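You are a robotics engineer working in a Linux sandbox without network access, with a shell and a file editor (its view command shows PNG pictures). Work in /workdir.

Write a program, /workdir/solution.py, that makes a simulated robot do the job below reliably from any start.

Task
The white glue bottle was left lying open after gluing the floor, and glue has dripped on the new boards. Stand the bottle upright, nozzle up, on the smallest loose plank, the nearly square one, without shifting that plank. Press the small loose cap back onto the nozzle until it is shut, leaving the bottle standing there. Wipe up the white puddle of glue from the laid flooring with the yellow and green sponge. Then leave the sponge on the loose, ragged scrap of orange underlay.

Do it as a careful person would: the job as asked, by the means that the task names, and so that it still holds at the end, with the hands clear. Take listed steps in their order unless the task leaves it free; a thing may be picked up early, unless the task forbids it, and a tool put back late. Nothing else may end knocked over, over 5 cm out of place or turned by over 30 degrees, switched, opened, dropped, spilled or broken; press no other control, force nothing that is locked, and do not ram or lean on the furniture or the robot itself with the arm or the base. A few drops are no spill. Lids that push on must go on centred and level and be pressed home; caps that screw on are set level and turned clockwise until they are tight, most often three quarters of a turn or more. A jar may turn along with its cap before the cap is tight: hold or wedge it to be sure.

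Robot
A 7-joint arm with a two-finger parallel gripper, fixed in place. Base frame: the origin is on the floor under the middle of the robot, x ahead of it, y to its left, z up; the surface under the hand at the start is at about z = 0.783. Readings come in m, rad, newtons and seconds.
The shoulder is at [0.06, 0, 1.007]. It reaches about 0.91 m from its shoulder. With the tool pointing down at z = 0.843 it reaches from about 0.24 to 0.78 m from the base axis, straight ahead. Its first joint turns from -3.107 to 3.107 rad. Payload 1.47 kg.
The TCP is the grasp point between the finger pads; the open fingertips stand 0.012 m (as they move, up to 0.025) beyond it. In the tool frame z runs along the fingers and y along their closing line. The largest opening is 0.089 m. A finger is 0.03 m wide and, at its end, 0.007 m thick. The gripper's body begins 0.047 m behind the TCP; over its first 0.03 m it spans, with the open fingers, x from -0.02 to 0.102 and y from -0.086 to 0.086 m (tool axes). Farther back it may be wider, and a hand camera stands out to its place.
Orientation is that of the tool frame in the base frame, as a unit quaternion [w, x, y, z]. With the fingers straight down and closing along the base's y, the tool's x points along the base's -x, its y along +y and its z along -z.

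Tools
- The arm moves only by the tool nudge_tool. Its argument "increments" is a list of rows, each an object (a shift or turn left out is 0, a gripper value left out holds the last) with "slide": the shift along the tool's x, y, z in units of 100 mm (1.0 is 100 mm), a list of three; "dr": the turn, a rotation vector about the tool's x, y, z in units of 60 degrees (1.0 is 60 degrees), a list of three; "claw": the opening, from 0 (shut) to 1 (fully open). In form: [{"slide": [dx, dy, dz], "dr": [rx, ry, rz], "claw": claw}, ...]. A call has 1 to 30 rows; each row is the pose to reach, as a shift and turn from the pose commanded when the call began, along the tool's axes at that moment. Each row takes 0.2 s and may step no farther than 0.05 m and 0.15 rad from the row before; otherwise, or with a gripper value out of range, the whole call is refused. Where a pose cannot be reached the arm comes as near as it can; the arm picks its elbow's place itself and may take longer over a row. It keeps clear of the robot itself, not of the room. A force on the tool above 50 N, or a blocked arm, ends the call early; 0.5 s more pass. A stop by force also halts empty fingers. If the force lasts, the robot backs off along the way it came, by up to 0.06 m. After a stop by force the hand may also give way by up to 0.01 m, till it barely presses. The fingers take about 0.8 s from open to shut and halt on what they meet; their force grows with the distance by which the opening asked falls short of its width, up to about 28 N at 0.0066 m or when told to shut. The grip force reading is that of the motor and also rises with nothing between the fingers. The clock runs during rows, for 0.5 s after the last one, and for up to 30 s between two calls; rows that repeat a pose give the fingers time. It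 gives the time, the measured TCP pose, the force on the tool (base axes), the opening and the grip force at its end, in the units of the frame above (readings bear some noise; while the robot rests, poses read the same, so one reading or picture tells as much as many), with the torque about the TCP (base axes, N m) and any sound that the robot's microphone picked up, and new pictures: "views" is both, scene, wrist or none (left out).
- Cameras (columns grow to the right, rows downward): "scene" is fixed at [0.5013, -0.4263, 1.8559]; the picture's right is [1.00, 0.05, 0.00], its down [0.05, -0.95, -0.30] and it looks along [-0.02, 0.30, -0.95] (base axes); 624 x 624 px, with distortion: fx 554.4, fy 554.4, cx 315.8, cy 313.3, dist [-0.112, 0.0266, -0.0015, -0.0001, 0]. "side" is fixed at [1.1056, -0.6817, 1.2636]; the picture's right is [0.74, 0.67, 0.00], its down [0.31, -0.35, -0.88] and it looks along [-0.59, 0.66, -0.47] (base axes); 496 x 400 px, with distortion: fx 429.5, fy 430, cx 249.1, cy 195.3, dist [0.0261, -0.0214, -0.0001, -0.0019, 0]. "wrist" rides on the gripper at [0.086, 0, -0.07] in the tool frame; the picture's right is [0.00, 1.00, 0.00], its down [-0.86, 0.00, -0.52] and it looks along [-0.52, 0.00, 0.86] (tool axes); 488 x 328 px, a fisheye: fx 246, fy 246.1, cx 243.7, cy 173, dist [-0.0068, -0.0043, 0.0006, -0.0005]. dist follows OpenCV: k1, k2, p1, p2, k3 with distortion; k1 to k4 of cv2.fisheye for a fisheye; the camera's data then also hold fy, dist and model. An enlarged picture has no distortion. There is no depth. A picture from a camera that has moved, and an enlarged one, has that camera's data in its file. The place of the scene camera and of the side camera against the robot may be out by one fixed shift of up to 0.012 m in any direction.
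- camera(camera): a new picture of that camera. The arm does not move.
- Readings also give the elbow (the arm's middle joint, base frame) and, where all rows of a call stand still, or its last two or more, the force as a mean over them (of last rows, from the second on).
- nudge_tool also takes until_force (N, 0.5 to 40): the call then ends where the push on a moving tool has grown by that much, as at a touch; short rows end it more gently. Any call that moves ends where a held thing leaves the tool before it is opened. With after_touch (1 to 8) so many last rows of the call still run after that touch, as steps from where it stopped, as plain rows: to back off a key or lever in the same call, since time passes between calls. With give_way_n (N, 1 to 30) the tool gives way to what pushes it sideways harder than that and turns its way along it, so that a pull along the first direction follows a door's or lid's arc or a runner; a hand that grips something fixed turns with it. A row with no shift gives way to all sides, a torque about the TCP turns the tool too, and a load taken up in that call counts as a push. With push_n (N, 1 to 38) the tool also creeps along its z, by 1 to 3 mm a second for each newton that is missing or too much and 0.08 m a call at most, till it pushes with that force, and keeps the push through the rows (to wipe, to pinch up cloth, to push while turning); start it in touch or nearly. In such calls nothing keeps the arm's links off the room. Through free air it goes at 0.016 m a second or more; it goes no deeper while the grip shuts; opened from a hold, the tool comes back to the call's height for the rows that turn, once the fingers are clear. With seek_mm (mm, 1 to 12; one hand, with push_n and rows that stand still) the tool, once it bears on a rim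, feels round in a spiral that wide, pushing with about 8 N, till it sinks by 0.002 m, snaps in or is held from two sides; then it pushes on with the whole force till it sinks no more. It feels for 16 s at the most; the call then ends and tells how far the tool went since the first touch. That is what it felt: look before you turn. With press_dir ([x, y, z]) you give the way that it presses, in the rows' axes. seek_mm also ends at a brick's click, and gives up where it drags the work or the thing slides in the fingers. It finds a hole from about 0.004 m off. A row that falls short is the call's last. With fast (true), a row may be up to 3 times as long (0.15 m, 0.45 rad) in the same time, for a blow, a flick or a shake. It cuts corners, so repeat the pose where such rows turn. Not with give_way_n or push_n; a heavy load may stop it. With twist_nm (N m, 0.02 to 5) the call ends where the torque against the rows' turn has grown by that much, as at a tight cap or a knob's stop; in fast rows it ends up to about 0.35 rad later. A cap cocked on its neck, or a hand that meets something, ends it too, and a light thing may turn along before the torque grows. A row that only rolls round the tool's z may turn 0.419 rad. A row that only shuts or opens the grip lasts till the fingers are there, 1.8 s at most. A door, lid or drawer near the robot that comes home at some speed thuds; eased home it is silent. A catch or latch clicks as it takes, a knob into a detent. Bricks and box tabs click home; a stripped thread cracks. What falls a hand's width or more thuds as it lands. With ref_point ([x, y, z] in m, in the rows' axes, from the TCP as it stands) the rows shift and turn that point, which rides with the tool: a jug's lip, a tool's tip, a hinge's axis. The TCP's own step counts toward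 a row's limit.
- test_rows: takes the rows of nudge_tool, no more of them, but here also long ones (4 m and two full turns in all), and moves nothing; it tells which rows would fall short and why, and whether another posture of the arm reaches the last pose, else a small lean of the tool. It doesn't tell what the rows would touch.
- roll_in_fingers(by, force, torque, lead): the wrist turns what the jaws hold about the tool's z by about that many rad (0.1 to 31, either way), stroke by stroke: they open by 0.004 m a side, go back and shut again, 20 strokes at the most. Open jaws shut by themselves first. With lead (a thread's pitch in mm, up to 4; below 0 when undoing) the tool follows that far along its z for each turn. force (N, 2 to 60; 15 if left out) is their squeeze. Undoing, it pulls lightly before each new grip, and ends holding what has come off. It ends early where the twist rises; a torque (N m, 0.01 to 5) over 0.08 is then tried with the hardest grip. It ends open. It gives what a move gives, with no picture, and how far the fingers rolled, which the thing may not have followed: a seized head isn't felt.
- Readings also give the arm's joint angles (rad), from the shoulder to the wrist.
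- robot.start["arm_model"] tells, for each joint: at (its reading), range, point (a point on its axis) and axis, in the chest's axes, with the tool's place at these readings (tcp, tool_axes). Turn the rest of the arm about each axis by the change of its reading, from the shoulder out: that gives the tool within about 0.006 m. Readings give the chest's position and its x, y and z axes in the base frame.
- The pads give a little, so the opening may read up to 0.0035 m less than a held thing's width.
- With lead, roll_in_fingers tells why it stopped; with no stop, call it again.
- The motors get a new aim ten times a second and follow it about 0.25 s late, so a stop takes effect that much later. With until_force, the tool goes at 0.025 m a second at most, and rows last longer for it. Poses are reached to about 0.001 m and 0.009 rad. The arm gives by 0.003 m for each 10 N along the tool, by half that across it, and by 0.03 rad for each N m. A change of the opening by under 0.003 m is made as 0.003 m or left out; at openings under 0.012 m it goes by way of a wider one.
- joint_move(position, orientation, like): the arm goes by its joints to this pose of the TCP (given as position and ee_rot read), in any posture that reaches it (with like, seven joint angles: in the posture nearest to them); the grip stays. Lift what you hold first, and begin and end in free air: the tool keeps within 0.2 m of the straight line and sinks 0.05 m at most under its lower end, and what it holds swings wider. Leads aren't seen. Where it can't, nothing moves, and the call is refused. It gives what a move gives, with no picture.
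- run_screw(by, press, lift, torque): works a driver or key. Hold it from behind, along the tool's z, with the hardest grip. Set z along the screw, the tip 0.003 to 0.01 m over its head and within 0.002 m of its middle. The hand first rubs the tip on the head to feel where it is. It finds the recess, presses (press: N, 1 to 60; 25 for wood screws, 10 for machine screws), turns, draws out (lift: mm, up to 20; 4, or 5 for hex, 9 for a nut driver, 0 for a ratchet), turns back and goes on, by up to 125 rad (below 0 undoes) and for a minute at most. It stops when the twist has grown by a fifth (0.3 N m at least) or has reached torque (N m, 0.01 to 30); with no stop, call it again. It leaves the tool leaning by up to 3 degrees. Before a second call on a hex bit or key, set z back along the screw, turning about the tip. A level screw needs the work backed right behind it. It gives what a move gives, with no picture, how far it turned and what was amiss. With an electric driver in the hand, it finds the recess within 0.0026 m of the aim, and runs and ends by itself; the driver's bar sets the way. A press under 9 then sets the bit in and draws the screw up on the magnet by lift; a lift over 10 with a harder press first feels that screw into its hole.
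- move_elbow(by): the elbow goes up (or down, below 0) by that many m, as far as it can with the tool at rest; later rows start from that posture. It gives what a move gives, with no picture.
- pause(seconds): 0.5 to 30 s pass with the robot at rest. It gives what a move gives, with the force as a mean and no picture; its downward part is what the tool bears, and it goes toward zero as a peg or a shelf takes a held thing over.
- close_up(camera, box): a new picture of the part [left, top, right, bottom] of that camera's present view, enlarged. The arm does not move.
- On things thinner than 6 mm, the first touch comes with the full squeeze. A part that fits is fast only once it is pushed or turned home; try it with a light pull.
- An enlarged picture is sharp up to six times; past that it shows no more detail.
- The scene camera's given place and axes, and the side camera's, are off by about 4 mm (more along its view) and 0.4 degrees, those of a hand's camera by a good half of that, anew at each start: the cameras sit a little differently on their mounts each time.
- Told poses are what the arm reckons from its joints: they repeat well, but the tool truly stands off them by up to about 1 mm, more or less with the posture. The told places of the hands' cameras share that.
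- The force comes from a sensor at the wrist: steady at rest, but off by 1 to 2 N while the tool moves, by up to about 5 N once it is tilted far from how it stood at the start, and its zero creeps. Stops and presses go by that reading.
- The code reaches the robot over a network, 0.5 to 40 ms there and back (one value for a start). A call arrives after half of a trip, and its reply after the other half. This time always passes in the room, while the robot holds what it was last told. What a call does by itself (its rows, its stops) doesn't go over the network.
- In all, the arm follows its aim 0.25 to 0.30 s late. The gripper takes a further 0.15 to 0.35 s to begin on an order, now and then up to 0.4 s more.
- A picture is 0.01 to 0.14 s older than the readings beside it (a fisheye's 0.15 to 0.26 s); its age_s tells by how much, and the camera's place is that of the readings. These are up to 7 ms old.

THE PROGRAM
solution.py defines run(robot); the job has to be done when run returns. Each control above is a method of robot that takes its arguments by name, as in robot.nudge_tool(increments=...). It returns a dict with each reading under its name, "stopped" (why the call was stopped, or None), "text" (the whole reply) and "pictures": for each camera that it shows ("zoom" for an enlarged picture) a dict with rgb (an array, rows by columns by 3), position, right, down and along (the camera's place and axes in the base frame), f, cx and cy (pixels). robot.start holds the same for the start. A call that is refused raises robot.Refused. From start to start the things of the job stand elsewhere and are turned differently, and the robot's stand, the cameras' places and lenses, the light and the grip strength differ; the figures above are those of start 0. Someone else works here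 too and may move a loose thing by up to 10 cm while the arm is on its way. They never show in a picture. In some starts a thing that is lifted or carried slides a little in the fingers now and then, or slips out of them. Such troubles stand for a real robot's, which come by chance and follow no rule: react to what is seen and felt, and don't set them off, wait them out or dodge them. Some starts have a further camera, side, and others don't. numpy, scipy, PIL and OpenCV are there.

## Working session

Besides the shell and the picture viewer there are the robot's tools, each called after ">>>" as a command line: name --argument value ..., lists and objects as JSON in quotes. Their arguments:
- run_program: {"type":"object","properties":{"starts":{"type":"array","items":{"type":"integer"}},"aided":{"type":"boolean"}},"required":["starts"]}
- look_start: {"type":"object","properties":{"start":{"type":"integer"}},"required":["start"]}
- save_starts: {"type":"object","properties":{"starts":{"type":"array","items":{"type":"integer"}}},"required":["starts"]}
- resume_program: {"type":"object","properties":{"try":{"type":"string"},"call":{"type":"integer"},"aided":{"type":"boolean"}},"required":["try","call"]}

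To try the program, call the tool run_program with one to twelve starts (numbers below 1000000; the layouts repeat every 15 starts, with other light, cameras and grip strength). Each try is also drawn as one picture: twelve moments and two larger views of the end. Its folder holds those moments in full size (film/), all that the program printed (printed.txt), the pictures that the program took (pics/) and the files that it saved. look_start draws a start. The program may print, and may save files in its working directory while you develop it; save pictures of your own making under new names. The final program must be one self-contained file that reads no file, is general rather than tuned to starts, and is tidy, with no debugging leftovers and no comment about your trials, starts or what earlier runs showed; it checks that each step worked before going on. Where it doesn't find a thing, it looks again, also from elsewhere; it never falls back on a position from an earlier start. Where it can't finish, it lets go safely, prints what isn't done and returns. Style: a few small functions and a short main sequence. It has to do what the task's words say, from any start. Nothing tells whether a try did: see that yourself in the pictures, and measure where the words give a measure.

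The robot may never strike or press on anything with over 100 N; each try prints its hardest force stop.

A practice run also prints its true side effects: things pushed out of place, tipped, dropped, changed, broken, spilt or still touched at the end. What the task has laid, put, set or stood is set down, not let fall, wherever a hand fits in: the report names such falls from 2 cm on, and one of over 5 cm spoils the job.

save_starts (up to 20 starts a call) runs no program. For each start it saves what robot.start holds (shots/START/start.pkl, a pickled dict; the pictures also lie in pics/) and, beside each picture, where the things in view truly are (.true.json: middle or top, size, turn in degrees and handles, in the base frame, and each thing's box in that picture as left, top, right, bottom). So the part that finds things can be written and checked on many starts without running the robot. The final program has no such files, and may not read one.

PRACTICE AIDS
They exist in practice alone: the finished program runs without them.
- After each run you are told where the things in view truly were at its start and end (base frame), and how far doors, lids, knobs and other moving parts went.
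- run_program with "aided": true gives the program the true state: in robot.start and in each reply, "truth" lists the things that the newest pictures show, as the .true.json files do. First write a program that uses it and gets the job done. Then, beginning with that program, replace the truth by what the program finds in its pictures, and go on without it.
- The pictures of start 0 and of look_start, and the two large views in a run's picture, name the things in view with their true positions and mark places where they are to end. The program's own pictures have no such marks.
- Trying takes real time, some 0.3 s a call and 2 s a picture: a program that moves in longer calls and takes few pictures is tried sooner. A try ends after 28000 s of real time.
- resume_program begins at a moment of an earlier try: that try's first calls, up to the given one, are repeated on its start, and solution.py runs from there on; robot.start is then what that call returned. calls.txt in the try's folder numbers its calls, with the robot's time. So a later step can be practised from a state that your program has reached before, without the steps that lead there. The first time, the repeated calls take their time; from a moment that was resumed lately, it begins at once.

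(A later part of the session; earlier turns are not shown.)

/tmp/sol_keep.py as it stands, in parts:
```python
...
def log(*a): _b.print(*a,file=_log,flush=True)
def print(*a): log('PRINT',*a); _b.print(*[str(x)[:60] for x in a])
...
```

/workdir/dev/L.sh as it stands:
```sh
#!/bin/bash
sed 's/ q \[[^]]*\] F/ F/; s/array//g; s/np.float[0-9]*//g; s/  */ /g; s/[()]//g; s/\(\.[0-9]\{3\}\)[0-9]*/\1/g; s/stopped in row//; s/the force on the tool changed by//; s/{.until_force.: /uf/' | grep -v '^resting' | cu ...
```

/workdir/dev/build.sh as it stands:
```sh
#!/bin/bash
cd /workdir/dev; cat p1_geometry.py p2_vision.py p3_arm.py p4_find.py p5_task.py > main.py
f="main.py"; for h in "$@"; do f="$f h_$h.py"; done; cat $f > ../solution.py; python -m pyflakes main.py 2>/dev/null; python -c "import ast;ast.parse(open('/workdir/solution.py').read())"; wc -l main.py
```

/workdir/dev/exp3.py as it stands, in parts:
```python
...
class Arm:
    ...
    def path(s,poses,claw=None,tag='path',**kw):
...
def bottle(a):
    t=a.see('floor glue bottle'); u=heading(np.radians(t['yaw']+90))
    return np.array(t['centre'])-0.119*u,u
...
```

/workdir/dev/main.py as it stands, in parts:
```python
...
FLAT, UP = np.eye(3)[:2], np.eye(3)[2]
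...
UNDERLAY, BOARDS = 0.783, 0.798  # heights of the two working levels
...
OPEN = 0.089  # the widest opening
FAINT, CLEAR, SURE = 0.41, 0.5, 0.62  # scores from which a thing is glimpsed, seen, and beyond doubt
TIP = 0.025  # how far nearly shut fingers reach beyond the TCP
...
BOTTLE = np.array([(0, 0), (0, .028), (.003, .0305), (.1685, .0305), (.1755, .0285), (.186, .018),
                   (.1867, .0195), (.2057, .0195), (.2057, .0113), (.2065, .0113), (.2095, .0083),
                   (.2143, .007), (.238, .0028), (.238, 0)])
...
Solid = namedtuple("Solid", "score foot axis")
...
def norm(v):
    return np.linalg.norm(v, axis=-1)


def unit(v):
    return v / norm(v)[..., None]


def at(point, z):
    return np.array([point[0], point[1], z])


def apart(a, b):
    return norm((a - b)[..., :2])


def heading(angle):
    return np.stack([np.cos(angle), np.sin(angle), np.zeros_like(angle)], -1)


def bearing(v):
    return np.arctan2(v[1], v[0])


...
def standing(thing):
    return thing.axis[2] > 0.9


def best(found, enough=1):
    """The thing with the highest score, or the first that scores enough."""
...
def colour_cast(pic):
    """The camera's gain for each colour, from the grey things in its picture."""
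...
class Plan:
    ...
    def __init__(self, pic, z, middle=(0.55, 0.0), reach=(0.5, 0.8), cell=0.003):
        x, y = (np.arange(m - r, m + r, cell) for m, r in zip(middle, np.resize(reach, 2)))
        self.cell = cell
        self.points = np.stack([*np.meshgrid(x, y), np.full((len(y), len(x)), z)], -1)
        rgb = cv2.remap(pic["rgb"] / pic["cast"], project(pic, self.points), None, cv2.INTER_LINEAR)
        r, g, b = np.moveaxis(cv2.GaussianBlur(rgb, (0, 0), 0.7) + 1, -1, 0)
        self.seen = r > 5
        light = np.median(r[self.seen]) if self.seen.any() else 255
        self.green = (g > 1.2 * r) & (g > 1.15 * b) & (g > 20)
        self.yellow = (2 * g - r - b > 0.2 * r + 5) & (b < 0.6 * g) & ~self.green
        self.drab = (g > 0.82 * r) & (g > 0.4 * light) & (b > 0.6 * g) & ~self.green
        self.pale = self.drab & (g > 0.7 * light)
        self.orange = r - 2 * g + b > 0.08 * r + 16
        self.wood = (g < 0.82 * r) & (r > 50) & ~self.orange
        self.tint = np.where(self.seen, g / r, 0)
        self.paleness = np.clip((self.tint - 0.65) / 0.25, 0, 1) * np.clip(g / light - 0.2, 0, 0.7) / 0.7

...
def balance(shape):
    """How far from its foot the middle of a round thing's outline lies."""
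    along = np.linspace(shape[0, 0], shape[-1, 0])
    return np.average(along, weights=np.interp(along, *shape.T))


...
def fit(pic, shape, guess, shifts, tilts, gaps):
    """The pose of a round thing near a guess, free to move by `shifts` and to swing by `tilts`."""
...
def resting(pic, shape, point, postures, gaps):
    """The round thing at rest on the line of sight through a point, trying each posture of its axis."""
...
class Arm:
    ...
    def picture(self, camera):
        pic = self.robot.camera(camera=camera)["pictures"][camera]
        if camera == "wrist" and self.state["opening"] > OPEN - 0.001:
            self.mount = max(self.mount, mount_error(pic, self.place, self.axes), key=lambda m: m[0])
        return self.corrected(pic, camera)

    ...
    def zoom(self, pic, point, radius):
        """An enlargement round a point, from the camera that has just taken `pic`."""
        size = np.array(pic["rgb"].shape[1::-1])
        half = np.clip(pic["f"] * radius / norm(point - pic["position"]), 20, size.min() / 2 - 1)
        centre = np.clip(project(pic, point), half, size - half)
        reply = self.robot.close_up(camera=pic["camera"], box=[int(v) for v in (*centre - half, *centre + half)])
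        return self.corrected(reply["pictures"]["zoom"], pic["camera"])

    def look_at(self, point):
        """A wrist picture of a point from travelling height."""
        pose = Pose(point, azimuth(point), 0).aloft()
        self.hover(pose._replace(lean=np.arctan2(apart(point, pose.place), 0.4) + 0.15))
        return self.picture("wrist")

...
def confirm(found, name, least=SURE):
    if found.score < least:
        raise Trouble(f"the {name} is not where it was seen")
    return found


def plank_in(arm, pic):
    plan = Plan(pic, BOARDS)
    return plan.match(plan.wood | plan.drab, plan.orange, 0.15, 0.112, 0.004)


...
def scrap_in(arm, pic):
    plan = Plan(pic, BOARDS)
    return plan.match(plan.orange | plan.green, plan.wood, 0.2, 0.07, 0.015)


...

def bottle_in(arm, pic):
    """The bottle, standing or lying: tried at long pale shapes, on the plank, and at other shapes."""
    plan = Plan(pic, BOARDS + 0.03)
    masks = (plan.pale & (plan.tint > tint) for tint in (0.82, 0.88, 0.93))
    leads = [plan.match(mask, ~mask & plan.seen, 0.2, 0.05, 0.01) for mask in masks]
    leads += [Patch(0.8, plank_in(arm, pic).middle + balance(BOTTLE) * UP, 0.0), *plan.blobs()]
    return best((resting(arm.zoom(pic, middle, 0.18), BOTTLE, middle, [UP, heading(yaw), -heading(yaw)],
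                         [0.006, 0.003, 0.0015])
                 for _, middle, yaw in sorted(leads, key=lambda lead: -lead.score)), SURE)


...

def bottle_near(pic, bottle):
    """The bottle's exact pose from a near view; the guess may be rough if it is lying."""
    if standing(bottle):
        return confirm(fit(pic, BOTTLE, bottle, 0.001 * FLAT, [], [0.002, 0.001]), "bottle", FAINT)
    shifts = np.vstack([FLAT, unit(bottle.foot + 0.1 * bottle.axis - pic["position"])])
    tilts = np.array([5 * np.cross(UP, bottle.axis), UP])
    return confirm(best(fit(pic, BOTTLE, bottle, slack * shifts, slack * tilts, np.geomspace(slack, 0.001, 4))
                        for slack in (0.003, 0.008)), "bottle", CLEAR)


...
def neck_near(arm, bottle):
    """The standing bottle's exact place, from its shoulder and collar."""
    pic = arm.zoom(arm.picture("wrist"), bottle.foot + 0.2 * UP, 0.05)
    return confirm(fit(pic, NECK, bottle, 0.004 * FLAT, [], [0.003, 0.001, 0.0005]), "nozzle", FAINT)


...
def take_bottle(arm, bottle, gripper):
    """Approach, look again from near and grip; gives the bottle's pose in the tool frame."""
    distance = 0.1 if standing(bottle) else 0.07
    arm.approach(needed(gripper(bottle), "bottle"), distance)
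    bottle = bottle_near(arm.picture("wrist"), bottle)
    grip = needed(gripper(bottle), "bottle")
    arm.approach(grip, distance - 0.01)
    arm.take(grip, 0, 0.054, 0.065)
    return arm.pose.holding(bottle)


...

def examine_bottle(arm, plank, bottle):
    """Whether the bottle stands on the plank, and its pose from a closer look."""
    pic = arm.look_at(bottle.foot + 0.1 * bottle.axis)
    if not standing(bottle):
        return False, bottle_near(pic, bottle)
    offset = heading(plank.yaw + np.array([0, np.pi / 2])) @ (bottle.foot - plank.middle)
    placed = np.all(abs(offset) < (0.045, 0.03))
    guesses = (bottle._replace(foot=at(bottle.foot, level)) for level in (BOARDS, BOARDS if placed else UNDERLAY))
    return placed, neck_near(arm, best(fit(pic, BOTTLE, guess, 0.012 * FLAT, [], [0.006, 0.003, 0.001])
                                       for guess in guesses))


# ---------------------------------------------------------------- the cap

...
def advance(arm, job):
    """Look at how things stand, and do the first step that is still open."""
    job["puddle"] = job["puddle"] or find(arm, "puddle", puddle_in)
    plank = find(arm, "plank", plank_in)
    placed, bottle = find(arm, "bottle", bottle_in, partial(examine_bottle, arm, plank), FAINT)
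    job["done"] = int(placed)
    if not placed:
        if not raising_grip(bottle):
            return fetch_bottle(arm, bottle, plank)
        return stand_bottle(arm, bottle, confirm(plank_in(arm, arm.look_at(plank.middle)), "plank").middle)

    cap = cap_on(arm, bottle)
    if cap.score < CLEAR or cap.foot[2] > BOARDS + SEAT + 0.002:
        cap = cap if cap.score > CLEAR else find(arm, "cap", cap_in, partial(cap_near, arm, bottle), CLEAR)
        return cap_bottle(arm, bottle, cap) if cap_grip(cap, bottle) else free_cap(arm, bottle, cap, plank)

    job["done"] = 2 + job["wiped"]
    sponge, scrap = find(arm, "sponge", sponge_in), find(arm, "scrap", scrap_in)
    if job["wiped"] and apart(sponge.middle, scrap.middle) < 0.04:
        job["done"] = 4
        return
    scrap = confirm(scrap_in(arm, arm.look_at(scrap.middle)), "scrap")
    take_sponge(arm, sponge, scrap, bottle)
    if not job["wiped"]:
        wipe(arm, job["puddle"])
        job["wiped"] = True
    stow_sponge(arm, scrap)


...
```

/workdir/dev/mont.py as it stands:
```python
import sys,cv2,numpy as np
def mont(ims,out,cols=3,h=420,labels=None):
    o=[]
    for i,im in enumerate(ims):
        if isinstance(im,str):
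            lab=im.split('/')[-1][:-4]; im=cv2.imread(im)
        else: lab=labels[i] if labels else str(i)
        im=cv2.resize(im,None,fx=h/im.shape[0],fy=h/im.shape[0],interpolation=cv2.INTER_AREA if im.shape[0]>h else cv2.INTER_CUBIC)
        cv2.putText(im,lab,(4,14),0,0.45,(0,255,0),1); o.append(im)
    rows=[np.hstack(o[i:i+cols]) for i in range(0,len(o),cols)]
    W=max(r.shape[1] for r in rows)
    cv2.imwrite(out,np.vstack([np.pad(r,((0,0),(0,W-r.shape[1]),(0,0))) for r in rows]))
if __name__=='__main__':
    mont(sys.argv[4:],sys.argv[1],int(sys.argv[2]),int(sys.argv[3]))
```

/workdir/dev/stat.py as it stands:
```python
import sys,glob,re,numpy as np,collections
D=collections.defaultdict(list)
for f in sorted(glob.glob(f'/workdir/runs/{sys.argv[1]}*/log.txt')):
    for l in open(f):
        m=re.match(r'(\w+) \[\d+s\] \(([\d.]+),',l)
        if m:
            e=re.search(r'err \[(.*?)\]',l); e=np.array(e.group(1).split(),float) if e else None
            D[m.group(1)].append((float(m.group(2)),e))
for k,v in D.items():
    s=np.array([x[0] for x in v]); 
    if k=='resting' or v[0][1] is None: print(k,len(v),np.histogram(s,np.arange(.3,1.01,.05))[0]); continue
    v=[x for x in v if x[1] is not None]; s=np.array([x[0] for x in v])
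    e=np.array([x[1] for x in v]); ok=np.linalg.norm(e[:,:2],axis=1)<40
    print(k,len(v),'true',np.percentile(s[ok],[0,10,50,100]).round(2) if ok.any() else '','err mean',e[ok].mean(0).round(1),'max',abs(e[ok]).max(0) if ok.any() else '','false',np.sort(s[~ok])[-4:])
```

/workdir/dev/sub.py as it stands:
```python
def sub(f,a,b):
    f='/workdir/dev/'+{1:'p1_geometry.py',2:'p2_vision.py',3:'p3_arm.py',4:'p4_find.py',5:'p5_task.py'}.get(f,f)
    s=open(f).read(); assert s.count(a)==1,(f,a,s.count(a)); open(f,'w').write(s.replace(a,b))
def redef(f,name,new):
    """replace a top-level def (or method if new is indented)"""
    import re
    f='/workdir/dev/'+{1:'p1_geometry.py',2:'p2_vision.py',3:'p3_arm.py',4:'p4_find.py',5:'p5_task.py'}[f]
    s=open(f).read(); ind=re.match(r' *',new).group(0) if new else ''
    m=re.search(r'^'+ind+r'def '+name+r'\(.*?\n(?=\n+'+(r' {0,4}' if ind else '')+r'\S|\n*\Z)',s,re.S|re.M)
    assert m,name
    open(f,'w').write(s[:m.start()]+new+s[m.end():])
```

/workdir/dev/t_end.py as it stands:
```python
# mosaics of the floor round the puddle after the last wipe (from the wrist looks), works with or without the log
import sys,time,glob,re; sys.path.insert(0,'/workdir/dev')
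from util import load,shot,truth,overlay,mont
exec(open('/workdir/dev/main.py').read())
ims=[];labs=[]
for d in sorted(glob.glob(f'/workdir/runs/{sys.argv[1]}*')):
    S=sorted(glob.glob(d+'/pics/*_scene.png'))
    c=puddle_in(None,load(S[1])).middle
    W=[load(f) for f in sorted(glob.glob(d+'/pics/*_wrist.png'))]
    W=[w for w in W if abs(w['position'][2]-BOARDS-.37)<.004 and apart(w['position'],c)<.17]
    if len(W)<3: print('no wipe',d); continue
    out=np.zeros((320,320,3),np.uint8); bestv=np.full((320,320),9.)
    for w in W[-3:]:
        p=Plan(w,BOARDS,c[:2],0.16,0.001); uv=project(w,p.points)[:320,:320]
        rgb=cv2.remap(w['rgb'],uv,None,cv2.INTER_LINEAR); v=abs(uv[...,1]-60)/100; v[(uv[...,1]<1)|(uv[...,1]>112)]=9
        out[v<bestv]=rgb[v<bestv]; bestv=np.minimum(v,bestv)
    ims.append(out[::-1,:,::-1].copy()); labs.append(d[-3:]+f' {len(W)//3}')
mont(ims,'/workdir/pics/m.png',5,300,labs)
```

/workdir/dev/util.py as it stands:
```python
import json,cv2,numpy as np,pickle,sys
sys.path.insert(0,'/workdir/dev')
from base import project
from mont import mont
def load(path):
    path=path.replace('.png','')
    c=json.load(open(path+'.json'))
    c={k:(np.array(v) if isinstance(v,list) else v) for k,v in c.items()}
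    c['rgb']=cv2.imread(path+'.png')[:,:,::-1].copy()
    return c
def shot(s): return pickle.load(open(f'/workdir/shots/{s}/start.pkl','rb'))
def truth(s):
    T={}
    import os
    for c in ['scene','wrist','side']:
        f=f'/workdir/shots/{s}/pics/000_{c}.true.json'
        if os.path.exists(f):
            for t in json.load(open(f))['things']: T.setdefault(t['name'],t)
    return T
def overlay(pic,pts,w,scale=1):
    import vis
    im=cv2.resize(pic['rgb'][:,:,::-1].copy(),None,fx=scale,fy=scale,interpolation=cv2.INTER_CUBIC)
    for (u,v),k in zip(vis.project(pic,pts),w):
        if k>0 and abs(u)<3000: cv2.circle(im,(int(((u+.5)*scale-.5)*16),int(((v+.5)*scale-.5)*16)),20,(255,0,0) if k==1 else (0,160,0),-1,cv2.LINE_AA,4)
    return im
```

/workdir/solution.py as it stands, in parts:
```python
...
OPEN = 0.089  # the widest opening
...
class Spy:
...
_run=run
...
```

View /workdir/pics/m.png

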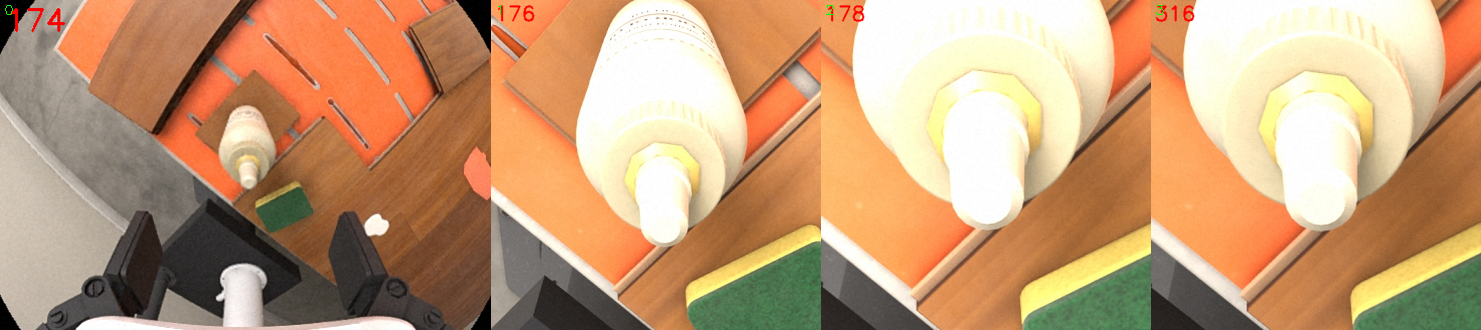

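```bash
cd /workdir/dev; python - <<'E'
from sub import *
sub(1,"FAINT, CLEAR, SURE = 0.41,","FAINT, CLEAR, SURE = 0.36,")
sub(2,'''        self.orange = r - 2 * g + b > 0.08 * r + 16
''','''        glaring = (r * pic["cast"][0] > 251) & (g * pic["cast"][1] < 215) & (b > 0.62 * g)
        self.orange = (r - 2 * g + b > 0.08 * r + 16) | glaring
''')
sub(4,'''def plank_in(arm''','''def sharpened(arm, finder, patch):
    """A patch as the wrist camera sees it from above, unless that view is unclear."""
    near = finder(arm, arm.look_at(patch.middle))
    return near if near.score > SURE and apart(near.middle, patch.middle) < 0.15 else patch


def plank_in(arm''')
sub(5,'''confirm(plank_in(arm, arm.look_at(plank.middle)), "plank").middle''','''sharpened(arm, plank_in, plank).middle''')
sub(5,'''confirm(scrap_in(arm, arm.look_at(scrap.middle)), "scrap")''','''sharpened(arm, scrap_in, scrap)''')
sub(5,'''    if cap.score < CLEAR or cap.foot[2]''','''    if cap.score < FAINT or cap.foot[2]''')
sub(5,'''cap = cap if cap.score > CLEAR else''','''cap = cap if cap.score > FAINT else''')
sub(4,'''def bottle_in(arm''','''def lying_ways(yaw):
    """Directions of a lying bottle's axis: either way round, flat or propped up at one end."""
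    return [unit(side * heading(yaw) + rise * UP) for rise, side in product((0, 0.17, -0.12), (1, -1))]


def bottle_in(arm''')
sub(4,'''    return best((resting(arm.zoom(pic, middle, 0.18), BOTTLE, middle, [UP, heading(yaw), -heading(yaw)],
                         [0.006, 0.003, 0.0015])
''','''    return best((resting(arm.zoom(pic, middle, 0.18), BOTTLE, middle, [UP, *lying_ways(yaw)], [0.006, 0.003, 0.0015])
''')
redef(4,'bottle_near','''def bottle_near(pic, bottle):
    """The bottle's exact pose from a near view; the guess may be rough if it is lying."""
    if standing(bottle):
        return fit(pic, BOTTLE, bottle, 0.001 * FLAT, [], [0.002, 0.001])
    shifts = np.vstack([FLAT, unit(bottle.foot + 0.1 * bottle.axis - pic["position"])])
    tilts = np.array([5 * np.cross(UP, bottle.axis), 3 * UP])
    return best(fit(pic, BOTTLE, bottle, slack * shifts, slack * tilts, np.geomspace(slack, 0.001, 4))
                for slack in (0.003, 0.008))
''')
sub(5,'''bottle = bottle_near(arm.picture("wrist"), bottle)''','''bottle = confirm(bottle_near(arm.picture("wrist"), bottle), "bottle", FAINT if standing(bottle) else 0.45)''')
redef(5,'examine_bottle','''def examine_bottle(arm, plank, bottle):
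    """Whether the bottle stands on the plank, and its pose from a closer look."""
    middle = bottle.foot + balance(BOTTLE) * bottle.axis
    pic = arm.look_at(middle)
    if not standing(bottle):
        guesses = (resting(pic, BOTTLE, middle, [way], [0.008, 0.004, 0.002]) for way in lying_ways(bearing(bottle.axis)))
        return False, confirm(best(bottle_near(pic, guess) for guess in guesses), "bottle", 0.45)
    offset = heading(plank.yaw + np.array([0, np.pi / 2])) @ (bottle.foot - plank.middle)
    placed = np.all(abs(offset) < (0.045, 0.03))
    guesses = (bottle._replace(foot=at(bottle.foot, level)) for level in (BOARDS, BOARDS if placed else UNDERLAY))
    return placed, neck_near(arm, best(fit(pic, BOTTLE, guess, 0.012 * FLAT, [], [0.006, 0.003, 0.001])
                                       for guess in guesses))
''')
E
./build.sh log
cat > t_x.py <<'E'
import sys,time,glob,re; sys.path.insert(0,'/workdir/dev')
from util import load,shot,truth,overlay,mont
exec(open('/workdir/dev/main.py').read())
np.set_printoptions(precision=3,suppress=True,linewidth=200)
def Z(d,n): 
    f=glob.glob(f'/workdir/runs/{d}/pics/{n:03d}_*.png')[0]
    return {**load(f),'cast':colour_cast(load(f'/workdir/runs/{d}/pics/000_'+('scene' if 'scene' in f else 'wrist')+'.png'))}
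print(scrap_in(None,Z('020_start141',558)),scrap_in(None,Z('020_start141',328)))
def ex(pic,bottle,true):
    middle = bottle.foot + balance(BOTTLE) * bottle.axis; t=time.time()
    R=[bottle_near(pic,resting(pic, BOTTLE, middle, [way], [0.008, 0.004, 0.002])) for way in lying_ways(bearing(bottle.axis))]
    b=best(R); print([round(float(r.score),2) for r in R],'axis',b.axis,'err',((b.foot+.119*b.axis-true)*1000).round(1),round(time.time()-t))
ex(Z('020_start116',103),Solid(0,np.array([.525,.182,.828]),np.array([-.103,-.994,0])),np.array([.512,.109,.832]))
ex(Z('020_start116',125),Solid(0,np.array([.525,.182,.828]),np.array([-.103,-.994,0])),np.array([.512,.109,.832]))
for d in sorted(glob.glob('/workdir/runs/020*')+glob.glob('/workdir/runs/017*')):
    L=open(d+'/log.txt').read()
    m=re.findall(r'bottle_in \[.*?\(([\d.]+), array\(\[(.*?)\]\), array\(\[(.*?)\]\)\) err \[(.*?)\]',L)[0]
    f,a,e=np.array(eval(m[1])),np.array(eval(m[2])),np.array(m[3].split(),float)/1000
    W=sorted(glob.glob(d+'/pics/*_wrist.png'))[1]
    print(d[-3:],end=' '); ex(load(W),Solid(0,f,a),f+.119*a-e)
E
python t_x.py
```

```text
1002 main.py
Patch(score=np.float32(0.9390868), middle=array([ 0.761, -0.266,  0.798]), yaw=np.float64(-1.308996938995747)) Patch(score=np.float32(0.9341666), middle=array([ 0.76 , -0.264,  0.798]), yaw=np.float64(-1.308996938995747))
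[0.53, 0.6, 0.51, 0.64, 0.48, 0.61] axis [0.118 0.977 0.179] err [-1.5 -0.3 -3.8] 8
[0.53, 0.62, 0.52, 0.63, 0.47, 0.59] axis [0.119 0.977 0.177] err [-1.1 -1.  -2.3] 8
115 [0.58, 0.4, 0.57, 0.42, 0.54, 0.39] axis [0.954 0.3   0.004] err [1.5 3.8 0.1] 7
116 [0.61, 0.41, 0.58, 0.43, 0.55, 0.39] axis [ 0.957  0.291 -0.004] err [-2.   1.7 -7.9] 7
119 [0.58, 0.48, 0.49, 0.37, 0.52, 0.4] axis [0.954 0.3   0.016] err [ 0.4  4.1 -5.1] 8
120 [0.61, 0.41, 0.59, 0.44, 0.56, 0.41] axis [0.955 0.297 0.001] err [ 3.5 -0.4 -2.7] 7
121 [0.58, 0.44, 0.6, 0.41, 0.54, 0.39] axis [0.948 0.287 0.136] err [ 0.1  0.4 -3. ] 8
122 [0.58, 0.43, 0.61, 0.41, 0.54, 0.42] axis [0.946 0.292 0.138] err [ 0.3 -0.1 -1. ] 8
123 [0.57, 0.37, 0.56, 0.41, 0.53, 0.38] axis [ 0.955  0.295 -0.   ] err [ 2.6  0.1 -1.2] 10
124 [0.58, 0.46, 0.51, 0.4, 0.53, 0.41] axis [ 0.956  0.294 -0.001] err [ 4.2  2.4 -2.6] 10
125 [0.56, 0.44, 0.58, 0.4, 0.53, 0.39] axis [0.951 0.283 0.127] err [ 2.7 -0.4 -5. ] 9
126 [0.54, 0.41, 0.47, 0.38, 0.49, 0.4] axis [0.956 0.294 0.009] err [3.3 2.7 0.6] 8
116 [0.58, 0.4, 0.6, 0.42, 0.56, 0.39] axis [0.944 0.285 0.166] err [-2.5  0.5 -1. ] 7
122 [0.58, 0.43, 0.6, 0.42, 0.54, 0.4] axis [0.946 0.292 0.137] err [3.9 2.1 1.3] 7
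127 [0.58, 0.44, 0.47, 0.39, 0.5, 0.41] axis [0.955 0.297 0.019] err [ 1.6  0.5 -2.1] 6
128 [0.56, 0.41, 0.59, 0.42, 0.53, 0.42] axis [0.946 0.293 0.137] err [ 2.5  4.7 -4.7] 7
133 [0.57, 0.43, 0.59, 0.41, 0.52, 0.38] axis [0.947 0.293 0.131] err [ 0.9  2.  -4.9] 8
139 [0.58, 0.44, 0.6, 0.4, 0.51, 0.4] axis [0.946 0.291 0.141] err [ 4.6  3.7 -1.2] 8
140 [0.56, 0.42, 0.59, 0.41, 0.51, 0.38] axis [0.949 0.284 0.137] err [ 0.7  4.2 -2.9] 7
141 [0.58, 0.41, 0.53, 0.42, 0.51, 0.4] axis [0.954 0.298 0.002] err [ 4.   4.1 -3. ] 6
```

```bash
cd /workdir/dev; cat > t_x.py <<'E'
import sys,time,glob,re,json; sys.path.insert(0,'/workdir/dev')
from util import load,shot,truth,overlay,mont
exec(open('/workdir/dev/main.py').read())
np.set_printoptions(precision=3,suppress=True,linewidth=200)
def Z(d,n): return load(glob.glob(f'/workdir/runs/{d}/pics/{n:03d}_*.png')[0])
def ex(pic,true,yaw):
    R=[bottle_near(pic,Solid(0,true+[.002,-.002,0]-.119*w,w)) for w in lying_ways(yaw)[::2]]
    print([(round(float(b.score),2),round(float(b.axis[2]),2),int(1000*norm(b.foot+.119*b.axis-true))) for b in R])
for n in (138,198,236): ex(Z('020_start116',n),np.array([.512,.109,.832]),1.45)
for d in sorted(glob.glob('/workdir/runs/020*')):
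    L=open(d+'/log.txt').read()
    M=re.findall(r'bottle_near \[.*?\(([\d.]+), array\(\[(.*?)\]\), array\(\[(.*?)\]\)\) err \[(.*?)\]',L)
    W=[w for w in map(load,sorted(glob.glob(d+'/pics/*_wrist.png'))[:9]) if w['position'][2]<1.02]
    for m,w in zip(M[1::2][:2],W):
        f,a,e=np.array(eval(m[1])),np.array(eval(m[2])),np.array(m[3].split(),float)/1000
        print(d[-3:],end=' '); ex(w,f+.119*a-e,bearing(a))
E
python t_x.py
```

```text
[(0.58, 0.05, 7), (0.64, 0.17, 3), (0.54, -0.07, 12)]
[(0.57, 0.03, 9), (0.64, 0.17, 4), (0.52, -0.07, 13)]
[(0.57, 0.04, 8), (0.64, 0.17, 3), (0.54, -0.08, 14)]
116 [(0.67, 0.0, 7), (0.59, 0.1, 6), (0.65, -0.05, 9)]
116 [(0.63, -0.01, 4), (0.5, 0.15, 6), (0.59, -0.07, 8)]
122 [(0.67, 0.0, 7), (0.6, 0.1, 14), (0.59, -0.07, 2)]
122 [(0.64, 0.03, 9), (0.58, 0.16, 3), (0.63, -0.1, 10)]
127 [(0.67, 0.01, 2), (0.59, 0.1, 9), (0.65, -0.06, 3)]
127 [(0.59, 0.02, 6), (0.47, 0.12, 12), (0.65, -0.05, 3)]
128 [(0.67, 0.0, 5), (0.57, 0.1, 7), (0.66, -0.05, 7)]
128 [(0.65, 0.0, 4), (0.55, 0.1, 6), (0.6, -0.06, 7)]
133 [(0.68, 0.0, 2), (0.55, 0.1, 9), (0.6, -0.06, 4)]
133 [(0.66, -0.0, 3), (0.59, 0.1, 9), (0.6, -0.07, 2)]
139 [(0.68, -0.0, 4), (0.56, 0.1, 11), (0.62, -0.05, 1)]
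139 [(0.65, -0.01, 4), (0.56, 0.14, 5), (0.61, -0.09, 8)]
140 [(0.66, 0.0, 1), (0.58, 0.1, 7), (0.61, -0.06, 5)]
140 [(0.63, 0.0, 4), (0.53, 0.12, 2), (0.6, -0.11, 6)]
141 [(0.65, 0.01, 4), (0.58, 0.1, 5), (0.64, -0.08, 9)]
141 [(0.67, 0.0, 3), (0.6, 0.16, 7), (0.59, -0.07, 2)]
```

```bash
cd /workdir/dev; python - <<'E'
from sub import *
redef(4,'lying_ways','')
sub(4,'''    return best((resting(arm.zoom(pic, middle, 0.18), BOTTLE, middle, [UP, *lying_ways(yaw)], [0.006, 0.003, 0.0015])
''','''    return best((resting(arm.zoom(pic, middle, 0.18), BOTTLE, middle, [UP, heading(yaw), -heading(yaw)],
                         [0.006, 0.003, 0.0015])
''')
redef(4,'bottle_near','''def bottle_near(pic, bottle):
    """The bottle's exact pose from a near view; a lying one may be propped up, or the other way round."""
    if standing(bottle):
        return confirm(fit(pic, BOTTLE, bottle, 0.001 * FLAT, [], [0.002, 0.001]), "bottle", FAINT)
    middle, way = bottle.foot + balance(BOTTLE) * bottle.axis, heading(bearing(bottle.axis))
    shifts, tilts = np.vstack([FLAT, unit(middle - pic["position"])]), np.array([5 * np.cross(UP, way), 2 * UP])
    axes = unit(np.array([side * way + rise * UP for side, rise in product((1, -1), (0, 0.17, -0.17))]))
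    return confirm(best(fit(pic, BOTTLE, Solid(0, middle - balance(BOTTLE) * axis, axis), slack * shifts, slack * tilts,
                            np.geomspace(slack, 0.001, 4)) for axis in axes for slack in (0.003, 0.008)), "bottle", CLEAR)
''')
sub(5,'''bottle = confirm(bottle_near(arm.picture("wrist"), bottle), "bottle", FAINT if standing(bottle) else 0.45)''','''bottle = bottle_near(arm.picture("wrist"), bottle)''')
redef(5,'examine_bottle','''def examine_bottle(arm, plank, bottle):
    """Whether the bottle stands on the plank, and its pose from a closer look."""
    pic = arm.look_at(bottle.foot + 0.1 * bottle.axis)
    if not standing(bottle):
        return False, bottle_near(pic, bottle)
    offset = heading(plank.yaw + np.array([0, np.pi / 2])) @ (bottle.foot - plank.middle)
    placed = np.all(abs(offset) < (0.045, 0.03))
    guesses = (bottle._replace(foot=at(bottle.foot, level)) for level in (BOARDS, BOARDS if placed else UNDERLAY))
    return placed, neck_near(arm, best(fit(pic, BOTTLE, guess, 0.012 * FLAT, [], [0.006, 0.003, 0.001])
                                       for guess in guesses))
''')
E
grep -n -B3 -A3 "^def bottle_in(" p4_find.py | cut -c1-60; ./build.sh log; grep -n "camera\|close_up" ../runs/020_start116/calls.txt | sed -n 14,22p; sed -n 70,84p ../runs/020_start116/calls.txt | tr '\n' ';'
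```

```text
50-
51-
52-
53:def bottle_in(arm, pic):
54-    """The bottle, standing or lying: tried at long pale 
55-    plan = Plan(pic, BOARDS + 0.03)
56-    masks = (plan.pale & (plan.tint > tint) for tint in (
999 main.py
56:56 78.0 s camera
69:69 101.7 s camera
70:70 102.6 s camera
71:71 106.1 s close_up
72:72 106.7 s close_up
73:73 107.3 s close_up
74:74 107.8 s close_up
75:75 108.4 s close_up
76:76 109.0 s close_up
70 102.6 s camera;71 106.1 s close_up;72 106.7 s close_up;73 107.3 s close_up;74 107.8 s close_up;75 108.4 s close_up;76 109.0 s close_up;77 109.4 s close_up;78 109.9 s close_up;79 110.3 s close_up;80 110.7 s close_up;81 111.9 s nudge_tool;82 112.6 s nudge_tool;83 115.8 s joint_move;84 117.5 s nudge_tool;
```

```bash
cd /workdir; sed -i ':a;N;$!ba;s/\n\n\n\n/\n\n\n/g' dev/p4_find.py; for f in runs/01[2-8]*/log.txt runs/020*/log.txt; do grep -B3 "PRINT.*lost their" $f | grep "^  [0-9]" | tail -2 | awk -v f=${f:5:12} '{s=s" | "$3" "$4$5$6" "$(19)" "$(20)} END{if(s) print f,s}'; done; ls -d runs/01[2-8]* runs/020* | wc -l
```

```text
013_start0/l  | 125.7 [0.5958,0.1444,0.8452] 0.0576 27.8 | 128.7 [0.5321,0.1319,0.9278] 0.0148 2.0
015_start108  | 150.7 [0.529,-0.0496,1.129] 0.0148 23.7 | 153.2 [0.3354,0.0733,1.1288] 0.0 19.9
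015_start109  | 178.9 [0.5775,-0.0012,1.1298] 0.0147 28.1 | 181.4 [0.3952,0.1301,1.1284] 0.0 22.4
015_start111  | 233.9 [0.5781,0.1488,1.1295] 0.0144 27.7 | 235.8 [0.4782,0.2207,1.1295] 0.0 22.2
016_start109  | 261.5 [0.4802,0.0732,0.8179] 0.0147 27.8 | 263.0 [0.4799,0.0733,0.8476] 0.0 23.0
016_start112  | 126.1 [0.6763,0.127,0.8494] 0.0601 25.8 | 128.4 [0.6339,0.1317,0.9086] 0.0 21.3
016_start115  | 414.2 [0.4932,-0.0951,0.8513] 0.0557 26.1 | 418.7 [0.5703,0.0014,0.9447] 0.0103 3.8
016_start118  | 200.7 [0.5774,-0.101,0.8185] 0.0144 27.6 | 202.3 [0.5777,-0.1007,0.849] 0.0 22.2
017_start116  | 161.2 [0.5293,-0.1009,0.8186] 0.0144 28.0 | 162.8 [0.5297,-0.1005,0.8484] 0.0 22.5
017_start121  | 43.9 [0.7207,0.1689,0.8105] 0.0597 28.3 | 46.4 [0.7233,0.1701,0.8615] 0.0348 6.8
017_start125  | 152.6 [0.529,0.0997,1.1297] 0.0143 23.8 | 154.3 [0.4274,0.1686,1.1279] 0.0 19.5
018_start128  | 166.2 [0.5784,-0.1012,1.1298] 0.0144 27.7 | 168.3 [0.4435,-0.005,1.1283] 0.0 20.4
020_start116  | 85.5 [0.5755,0.0845,0.8472] 0.0603 27.4 | 89.9 [0.4922,0.0174,0.9706] 0.0097 0.1
60
```

```bash
cd /workdir/dev; cat > h_drop.py <<'E'

# ---- dev hook: drop the held thing once at a random moment of a carry
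import os as _os
WHAT='@WHAT@'; SALT=@SALT@; STOP=@STOP@
ROUNDS=10
class Dropper:
    def __init__(s,r):
        s.r=r; s.start=r.start; s.Refused=r.Refused; s.state=r.start; s.rows=0; s.done=False
        rng=np.random.default_rng(int(r.start['pictures']['scene']['rgb'].sum())+SALT)
        s.at={'bottle':rng.uniform(4,62),'cap':rng.uniform(8,30),'sponge':rng.uniform(4,45)}[WHAT]; log('DROP planned at row',s.at)
    def holding(s):
        o,f=s.state['opening'],s.state['grasp_force']
        return f>2.5 and {'bottle':.054<o<.065,'cap':.009<o<.019,'sponge':.04<o<.054}[WHAT]
    def __getattr__(s,n):
        def call(**kw):
            if n=='nudge_tool' and not s.done and s.holding() and 'slide' in kw['increments'][0] and len(kw)==1:
                rows=kw['increments']
                if s.rows+len(rows)>s.at:
                    k=int(s.at-s.rows)+1; o=s.state['opening']; s.done=True
                    rows=[dict(r) for r in rows[:k+3]]
                    for r in rows[k-1:]: r['claw']=(o+.012)/OPEN
                    s.r.nudge_tool(increments=rows+[rows[-1]]*3)
                    s.state=dict(s.r.pause(seconds=1)); s.state['stopped']='the held thing left the tool'
                    log('DROPPED',WHAT,s.state['position']); _b.print('DROPPED',WHAT); return s.state
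                s.rows+=len(rows)
            r=getattr(s.r,n)(**kw)
            if 'opening' in r: s.state=r
            return r
        return call
_adv=advance
def advance(arm,job):
    _adv(arm,job)
    if STOP and job['done']>=STOP: raise SystemExit
_ts=take_sponge
def take_sponge(*a):
    if STOP==2: _b.print('CAPPED'); raise KeyboardInterrupt
    _ts(*a)
def run(robot):
    import traceback
    try: _run(Dropper(Spy(robot)))
    except (KeyboardInterrupt,SystemExit): pass
    except Exception as e: log(traceback.format_exc()); _b.print('CRASH',repr(e)[:100])
E
cat > drop.sh <<'E'
#!/bin/bash
# drop.sh what salt stop
cd /workdir/dev; sed "s/@WHAT@/$1/; s/@SALT@/$2/; s/@STOP@/$3/" h_drop.py > h_tmp.py; ./build.sh log tmp
E
chmod +x drop.sh; python - <<'E'
s=open('/workdir/dev/h_drop.py').read()
s=s.replace("""_adv=advance
def advance(arm,job):
    _adv(arm,job)
    if STOP and job['done']>=STOP: raise SystemExit
""","""_co=cap_on
def cap_on(*a):
    if STOP==1: _b.print('STOOD'); raise KeyboardInterrupt
    return _co(*a)
""")
open('/workdir/dev/h_drop.py','w').write(s)
E
./drop.sh bottle 1 1
```

```text
998 main.py
```

>>> run_program --starts '[142,143,144,145,146,147,148,149,150,151,152,153]' --aided true

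```text
start 142: the program ran to its end; ended at 262 s after 164 calls; force stops 0; side effects: sponge was laid on the spill, not wiped over it; picture: runs/021_start142/film.png
truly, at the start (base frame, m): floor glue bottle middle [0.8, 0.128, 0.813], turned -73.0 degrees; short plank middle [0.428, 0.087, 0.79], turned 0.0 degrees; sponge middle [0.478, -0.145, 0.814]; underlay scrap middle [0.707, -0.456, 0.799], turned -3.0 degrees
truly, at the end (base frame, m): floor glue bottle middle [0.428, 0.083, 0.917], turned -164.0 degrees; short plank middle [0.428, 0.087, 0.79], turned 0.0 degrees; sponge middle [0.478, -0.145, 0.814]; underlay scrap middle [0.707, -0.456, 0.799], turned -3.0 degrees; nozzle cap middle [0.63, -0.05, 0.796], turned -90.0 degrees
DROPPED bottle
Looking again: the fingers lost their hold
STOOD

start 143: the program ran to its end; ended at 221 s after 126 calls; force stops 0; side effects: sponge was laid on the spill, not wiped over it; picture: runs/021_start143/film.png
truly, at the start (base frame, m): floor glue bottle middle [0.75, 0.078, 0.813], turned -73.0 degrees; short plank middle [0.378, 0.037, 0.79], turned 0.0 degrees; sponge middle [0.434, -0.093, 0.814]; underlay scrap middle [0.701, -0.502, 0.799], turned 69.0 degrees; nozzle cap middle [0.58, -0.1, 0.796], turned -90.0 degrees
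truly, at the end (base frame, m): floor glue bottle middle [0.381, 0.041, 0.917], turned 29.0 degrees; short plank middle [0.378, 0.037, 0.79], turned 0.0 degrees; sponge middle [0.434, -0.093, 0.814]; underlay scrap middle [0.701, -0.502, 0.799], turned 69.0 degrees; nozzle cap middle [0.58, -0.1, 0.796], turned -90.0 degrees
DROPPED bottle
Looking again: the fingers lost their hold
STOOD

start 144: the program ran to its end; ended at 222 s after 118 calls; force stops 0; side effects: sponge was laid on the spill, not wiped over it; picture: runs/021_start144/film.png
truly, at the start (base frame, m): floor glue bottle middle [0.75, 0.428, 0.813], turned -73.0 degrees; short plank middle [0.378, 0.387, 0.79], turned 0.0 degrees; sponge middle [0.361, 0.233, 0.814]; underlay scrap middle [0.772, -0.169, 0.799], turned -161.0 degrees; nozzle cap middle [0.58, 0.25, 0.796], turned -90.0 degrees
truly, at the end (base frame, m): floor glue bottle middle [0.377, 0.39, 0.917], turned -124.0 degrees; short plank middle [0.378, 0.387, 0.79], turned 0.0 degrees; sponge middle [0.361, 0.233, 0.814]; underlay scrap middle [0.772, -0.169, 0.799], turned -161.0 degrees; nozzle cap middle [0.58, 0.25, 0.796], turned -90.0 degrees
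DROPPED bottle
Looking again: the fingers lost their hold
STOOD

start 145: the program ran to its end; ended at 196 s after 120 calls; force stops 0; side effects: sponge was laid on the spill, not wiped over it; picture: runs/021_start145/film.png
truly, at the start (base frame, m): floor glue bottle middle [0.7, 0.128, 0.813], turned -73.0 degrees; short plank middle [0.328, 0.087, 0.79], turned 0.0 degrees; sponge middle [0.251, -0.057, 0.814]; underlay scrap middle [0.621, -0.416, 0.799], turned 175.0 degrees; nozzle cap middle [0.53, -0.05, 0.796], turned -90.0 degrees
truly, at the end (base frame, m): floor glue bottle middle [0.335, 0.084, 0.917], turned -145.0 degrees; short plank middle [0.327, 0.088, 0.79], turned 0.0 degrees; sponge middle [0.251, -0.057, 0.814]; underlay scrap middle [0.621, -0.416, 0.799], turned 175.0 degrees; nozzle cap middle [0.53, -0.05, 0.796], turned -90.0 degrees
DROPPED bottle
Looking again: the fingers lost their hold
STOOD

start 146: the program ran to its end; ended at 152 s after 91 calls; force stops 0; side effects: sponge was laid on the spill, not wiped over it; picture: runs/021_start146/film.png
truly, at the start (base frame, m): floor glue bottle middle [0.7, 0.078, 0.813], turned -73.0 degrees; short plank middle [0.328, 0.037, 0.79], turned 0.0 degrees; sponge middle [0.337, -0.115, 0.814]; underlay scrap middle [0.57, -0.579, 0.799], turned -101.0 degrees; nozzle cap middle [0.53, -0.1, 0.796], turned -90.0 degrees; full plank middle [0.655, 0.292, 0.82], turned -82.0 degrees; full plank middle [0.651, 0.283, 0.805], turned -83.0 degrees; full plank middle [0.647, 0.274, 0.79], turned -84.0 degrees
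truly, at the end (base frame, m): floor glue bottle middle [0.332, 0.035, 0.917], turned -168.0 degrees; short plank middle [0.328, 0.037, 0.79], turned 0.0 degrees; sponge middle [0.337, -0.115, 0.814]; underlay scrap middle [0.57, -0.579, 0.799], turned -101.0 degrees; nozzle cap middle [0.53, -0.1, 0.796], turned -90.0 degrees
STOOD

start 147: the program ran to its end; ended at 148 s after 84 calls; force stops 0; side effects: sponge was laid on the spill, not wiped over it; picture: runs/021_start147/film.png
truly, at the start (base frame, m): floor glue bottle middle [0.75, 0.078, 0.813], turned -73.0 degrees; short plank middle [0.378, 0.037, 0.79], turned 0.0 degrees; sponge middle [0.335, -0.092, 0.814]; underlay scrap middle [0.607, -0.456, 0.799], turned -6.0 degrees; nozzle cap middle [0.58, -0.1, 0.796], turned -90.0 degrees
truly, at the end (base frame, m): floor glue bottle middle [0.374, 0.043, 0.917], turned 22.0 degrees; short plank middle [0.378, 0.037, 0.79], turned 0.0 degrees; sponge middle [0.335, -0.092, 0.814]; underlay scrap middle [0.607, -0.456, 0.799], turned -6.0 degrees; nozzle cap middle [0.58, -0.1, 0.796], turned -90.0 degrees
STOOD

start 148: the program ran to its end; ended at 157 s after 89 calls; force stops 0; side effects: sponge was laid on the spill, not wiped over it; picture: runs/021_start148/film.png
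truly, at the start (base frame, m): floor glue bottle middle [0.75, 0.078, 0.813], turned -73.0 degrees; short plank middle [0.378, 0.037, 0.79], turned 0.0 degrees; sponge middle [0.38, -0.146, 0.814]; underlay scrap middle [0.663, -0.438, 0.799], turned 173.0 degrees; nozzle cap middle [0.58, -0.1, 0.796], turned -90.0 degrees
truly, at the end (base frame, m): floor glue bottle middle [0.379, 0.04, 0.917], turned 21.0 degrees; short plank middle [0.378, 0.037, 0.79], turned 0.0 degrees; sponge middle [0.38, -0.146, 0.814]; underlay scrap middle [0.663, -0.438, 0.799], turned 173.0 degrees; nozzle cap middle [0.58, -0.1, 0.796], turned -90.0 degrees
STOOD

start 149: the program ran to its end; ended at 209 s after 121 calls; force stops 0; side effects: sponge was laid on the spill, not wiped over it; picture: runs/021_start149/film.png
truly, at the start (base frame, m): floor glue bottle middle [0.8, 0.078, 0.813], turned -73.0 degrees; short plank middle [0.428, 0.037, 0.79], turned 0.0 degrees; sponge middle [0.342, -0.304, 0.814]; underlay scrap middle [0.667, -0.448, 0.799], turned 9.0 degrees; nozzle cap middle [0.63, -0.1, 0.796], turned -90.0 degrees
truly, at the end (base frame, m): floor glue bottle middle [0.431, 0.036, 0.917], turned 82.0 degrees; short plank middle [0.428, 0.037, 0.79], turned 0.0 degrees; sponge middle [0.342, -0.304, 0.814]; underlay scrap middle [0.667, -0.448, 0.799], turned 9.0 degrees; nozzle cap middle [0.63, -0.1, 0.796], turned -90.0 degrees
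DROPPED bottle
Looking again: the fingers lost their hold
STOOD

start 150: the program ran to its end; ended at 143 s after 87 calls; force stops 0; side effects: sponge was laid on the spill, not wiped over it; picture: runs/021_start150/film.png
truly, at the start (base frame, m): floor glue bottle middle [0.7, 0.178, 0.813], turned -73.0 degrees; short plank middle [0.328, 0.137, 0.79], turned 0.0 degrees; sponge middle [0.258, -0.026, 0.814]; underlay scrap middle [0.645, -0.337, 0.799], turned -2.0 degrees; nozzle cap middle [0.53, 0.0, 0.796], turned -90.0 degrees
truly, at the end (base frame, m): floor glue bottle middle [0.334, 0.14, 0.917], turned -149.0 degrees; short plank middle [0.328, 0.137, 0.79], turned 0.0 degrees; sponge middle [0.258, -0.026, 0.814]; underlay scrap middle [0.645, -0.337, 0.799], turned -2.0 degrees; nozzle cap middle [0.53, 0.0, 0.796], turned -90.0 degrees
DROPPED bottle
Looking again: the fingers lost their hold
STOOD

start 151: the program ran to its end; ended at 159 s after 95 calls; force stops 0; side effects: sponge was laid on the spill, not wiped over it; picture: runs/021_start151/film.png
truly, at the start (base frame, m): floor glue bottle middle [0.75, 0.178, 0.813], turned -73.0 degrees; short plank middle [0.378, 0.137, 0.79], turned 0.0 degrees; sponge middle [0.383, -0.022, 0.814]; underlay scrap middle [0.605, -0.461, 0.799], turned 61.0 degrees; nozzle cap middle [0.58, 0.0, 0.796], turned -90.0 degrees
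truly, at the end (base frame, m): floor glue bottle middle [0.382, 0.141, 0.917], turned -154.0 degrees; short plank middle [0.378, 0.137, 0.79], turned 0.0 degrees; sponge middle [0.383, -0.022, 0.814]; underlay scrap middle [0.605, -0.461, 0.799], turned 61.0 degrees; nozzle cap middle [0.58, 0.0, 0.796], turned -90.0 degrees
STOOD

start 152: the program ran to its end; ended at 210 s after 121 calls; force stops 0; side effects: sponge was laid on the spill, not wiped over it; picture: runs/021_start152/film.png
truly, at the start (base frame, m): floor glue bottle middle [0.75, 0.128, 0.813], turned -73.0 degrees; short plank middle [0.378, 0.087, 0.79], turned 0.0 degrees; sponge middle [0.403, -0.135, 0.814]; underlay scrap middle [0.706, -0.488, 0.799], turned -46.0 degrees; nozzle cap middle [0.58, -0.05, 0.796], turned -90.0 degrees; full plank middle [0.705, 0.342, 0.82], turned -82.0 degrees; full plank middle [0.701, 0.333, 0.805], turned -83.0 degrees; full plank middle [0.697, 0.324, 0.79], turned -84.0 degrees
truly, at the end (base frame, m): floor glue bottle middle [0.379, 0.088, 0.917], turned 84.0 degrees; short plank middle [0.378, 0.087, 0.79], turned 0.0 degrees; sponge middle [0.403, -0.135, 0.814]; underlay scrap middle [0.706, -0.488, 0.799], turned -46.0 degrees; nozzle cap middle [0.58, -0.05, 0.796], turned -90.0 degrees
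DROPPED bottle
Looking again: the fingers lost their hold
STOOD

start 153: the program ran to its end; ended at 151 s after 89 calls; force stops 0; side effects: sponge was laid on the spill, not wiped over it; picture: runs/021_start153/film.png
truly, at the start (base frame, m): floor glue bottle middle [0.7, 0.128, 0.813], turned -73.0 degrees; short plank middle [0.328, 0.087, 0.79], turned 0.0 degrees; sponge middle [0.347, -0.067, 0.814]; underlay scrap middle [0.559, -0.489, 0.799], turned -107.0 degrees
truly, at the end (base frame, m): floor glue bottle middle [0.33, 0.088, 0.917], turned -159.0 degrees; short plank middle [0.328, 0.087, 0.79], turned 0.0 degrees; sponge middle [0.347, -0.067, 0.814]; underlay scrap middle [0.559, -0.489, 0.799], turned -107.0 degrees; nozzle cap middle [0.53, -0.05, 0.796], turned -90.0 degrees
STOOD
```

```bash
cd /workdir; for d in runs/021*; do echo "${d: -3} $(grep 'DROP planned' $d/log.txt | cut -c21-25) $(grep -A60 DROPPED $d/log.txt | grep -m1 '^bottle_in ' | dev/L.sh 120)"; done; python dev/stat.py 021 | grep bottle
```

```text
142 4.774 bottle_in [218s] 0.62, [0.665, 0.091, 0.813], [0.947, 0.319, 0. ] err [-3.3 0.9 0.5] tilt 90
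143 20.27 bottle_in [329s] 0.62, [0.554, 0.000, 0.813], [0.485 , 0.874, 0. ] err [-0.1 2.3 -1.5] tilt 89
144 30.31 bottle_in [312s] 0.67, [0.524, 0.404, 0.828], [ 0.670, -0.741, 0. ] err [-2.7 -5.7 15.5] tilt 90
145 36.88 bottle_in [311s] 0.67, [0.473, 0.137, 0.783 ], [0., 0., 1.] err [-1.1 0.9 0. ] tilt 0
146 54.62 
147 50.84 
148 61.87 
149 28.35 bottle_in [307s] 0.54, [0.613, 0.009, 0.828], [0.174, 0.984, 0. ] err [-3.9 6.9 -4.5] tilt 80
150 8.251 bottle_in [164s] 0.66, [0.512 , 0.166, 0.828], [ 0.995 , -0.100, 0. ] err [-1.6 3.8 15.5] tilt 90
151 59.10 
152 26.78 bottle_in [310s] 0.5, [0.609, 0.232, 0.828], [-0.167, -0.985, 0. ] err [ -1.3 -53.9 -4.5] tilt 80
153 56.68 
bottle_in 43 true [0.46 0.58 0.65 0.71] err mean [-1.4  1.1  6.2] max [11.3  8.3 15.5] false [0.5]
bottle_near 61 true [0.52 0.58 0.63 0.69] err mean [-0.   0.2  0.3] max [ 9.   3.8 14.3] false []
bottle_in_hand 24 true [0.37 0.42 0.48 0.51] err mean [0.2 0.3 0.5] max [1.3 2.3 8.6] false []
```

```bash
cd /workdir/dev; sed -i "s/'bottle':rng.uniform(4,62)/'bottle':rng.uniform(25,49)/" h_drop.py; ./drop.sh bottle 2 1
```

```text
998 main.py
```

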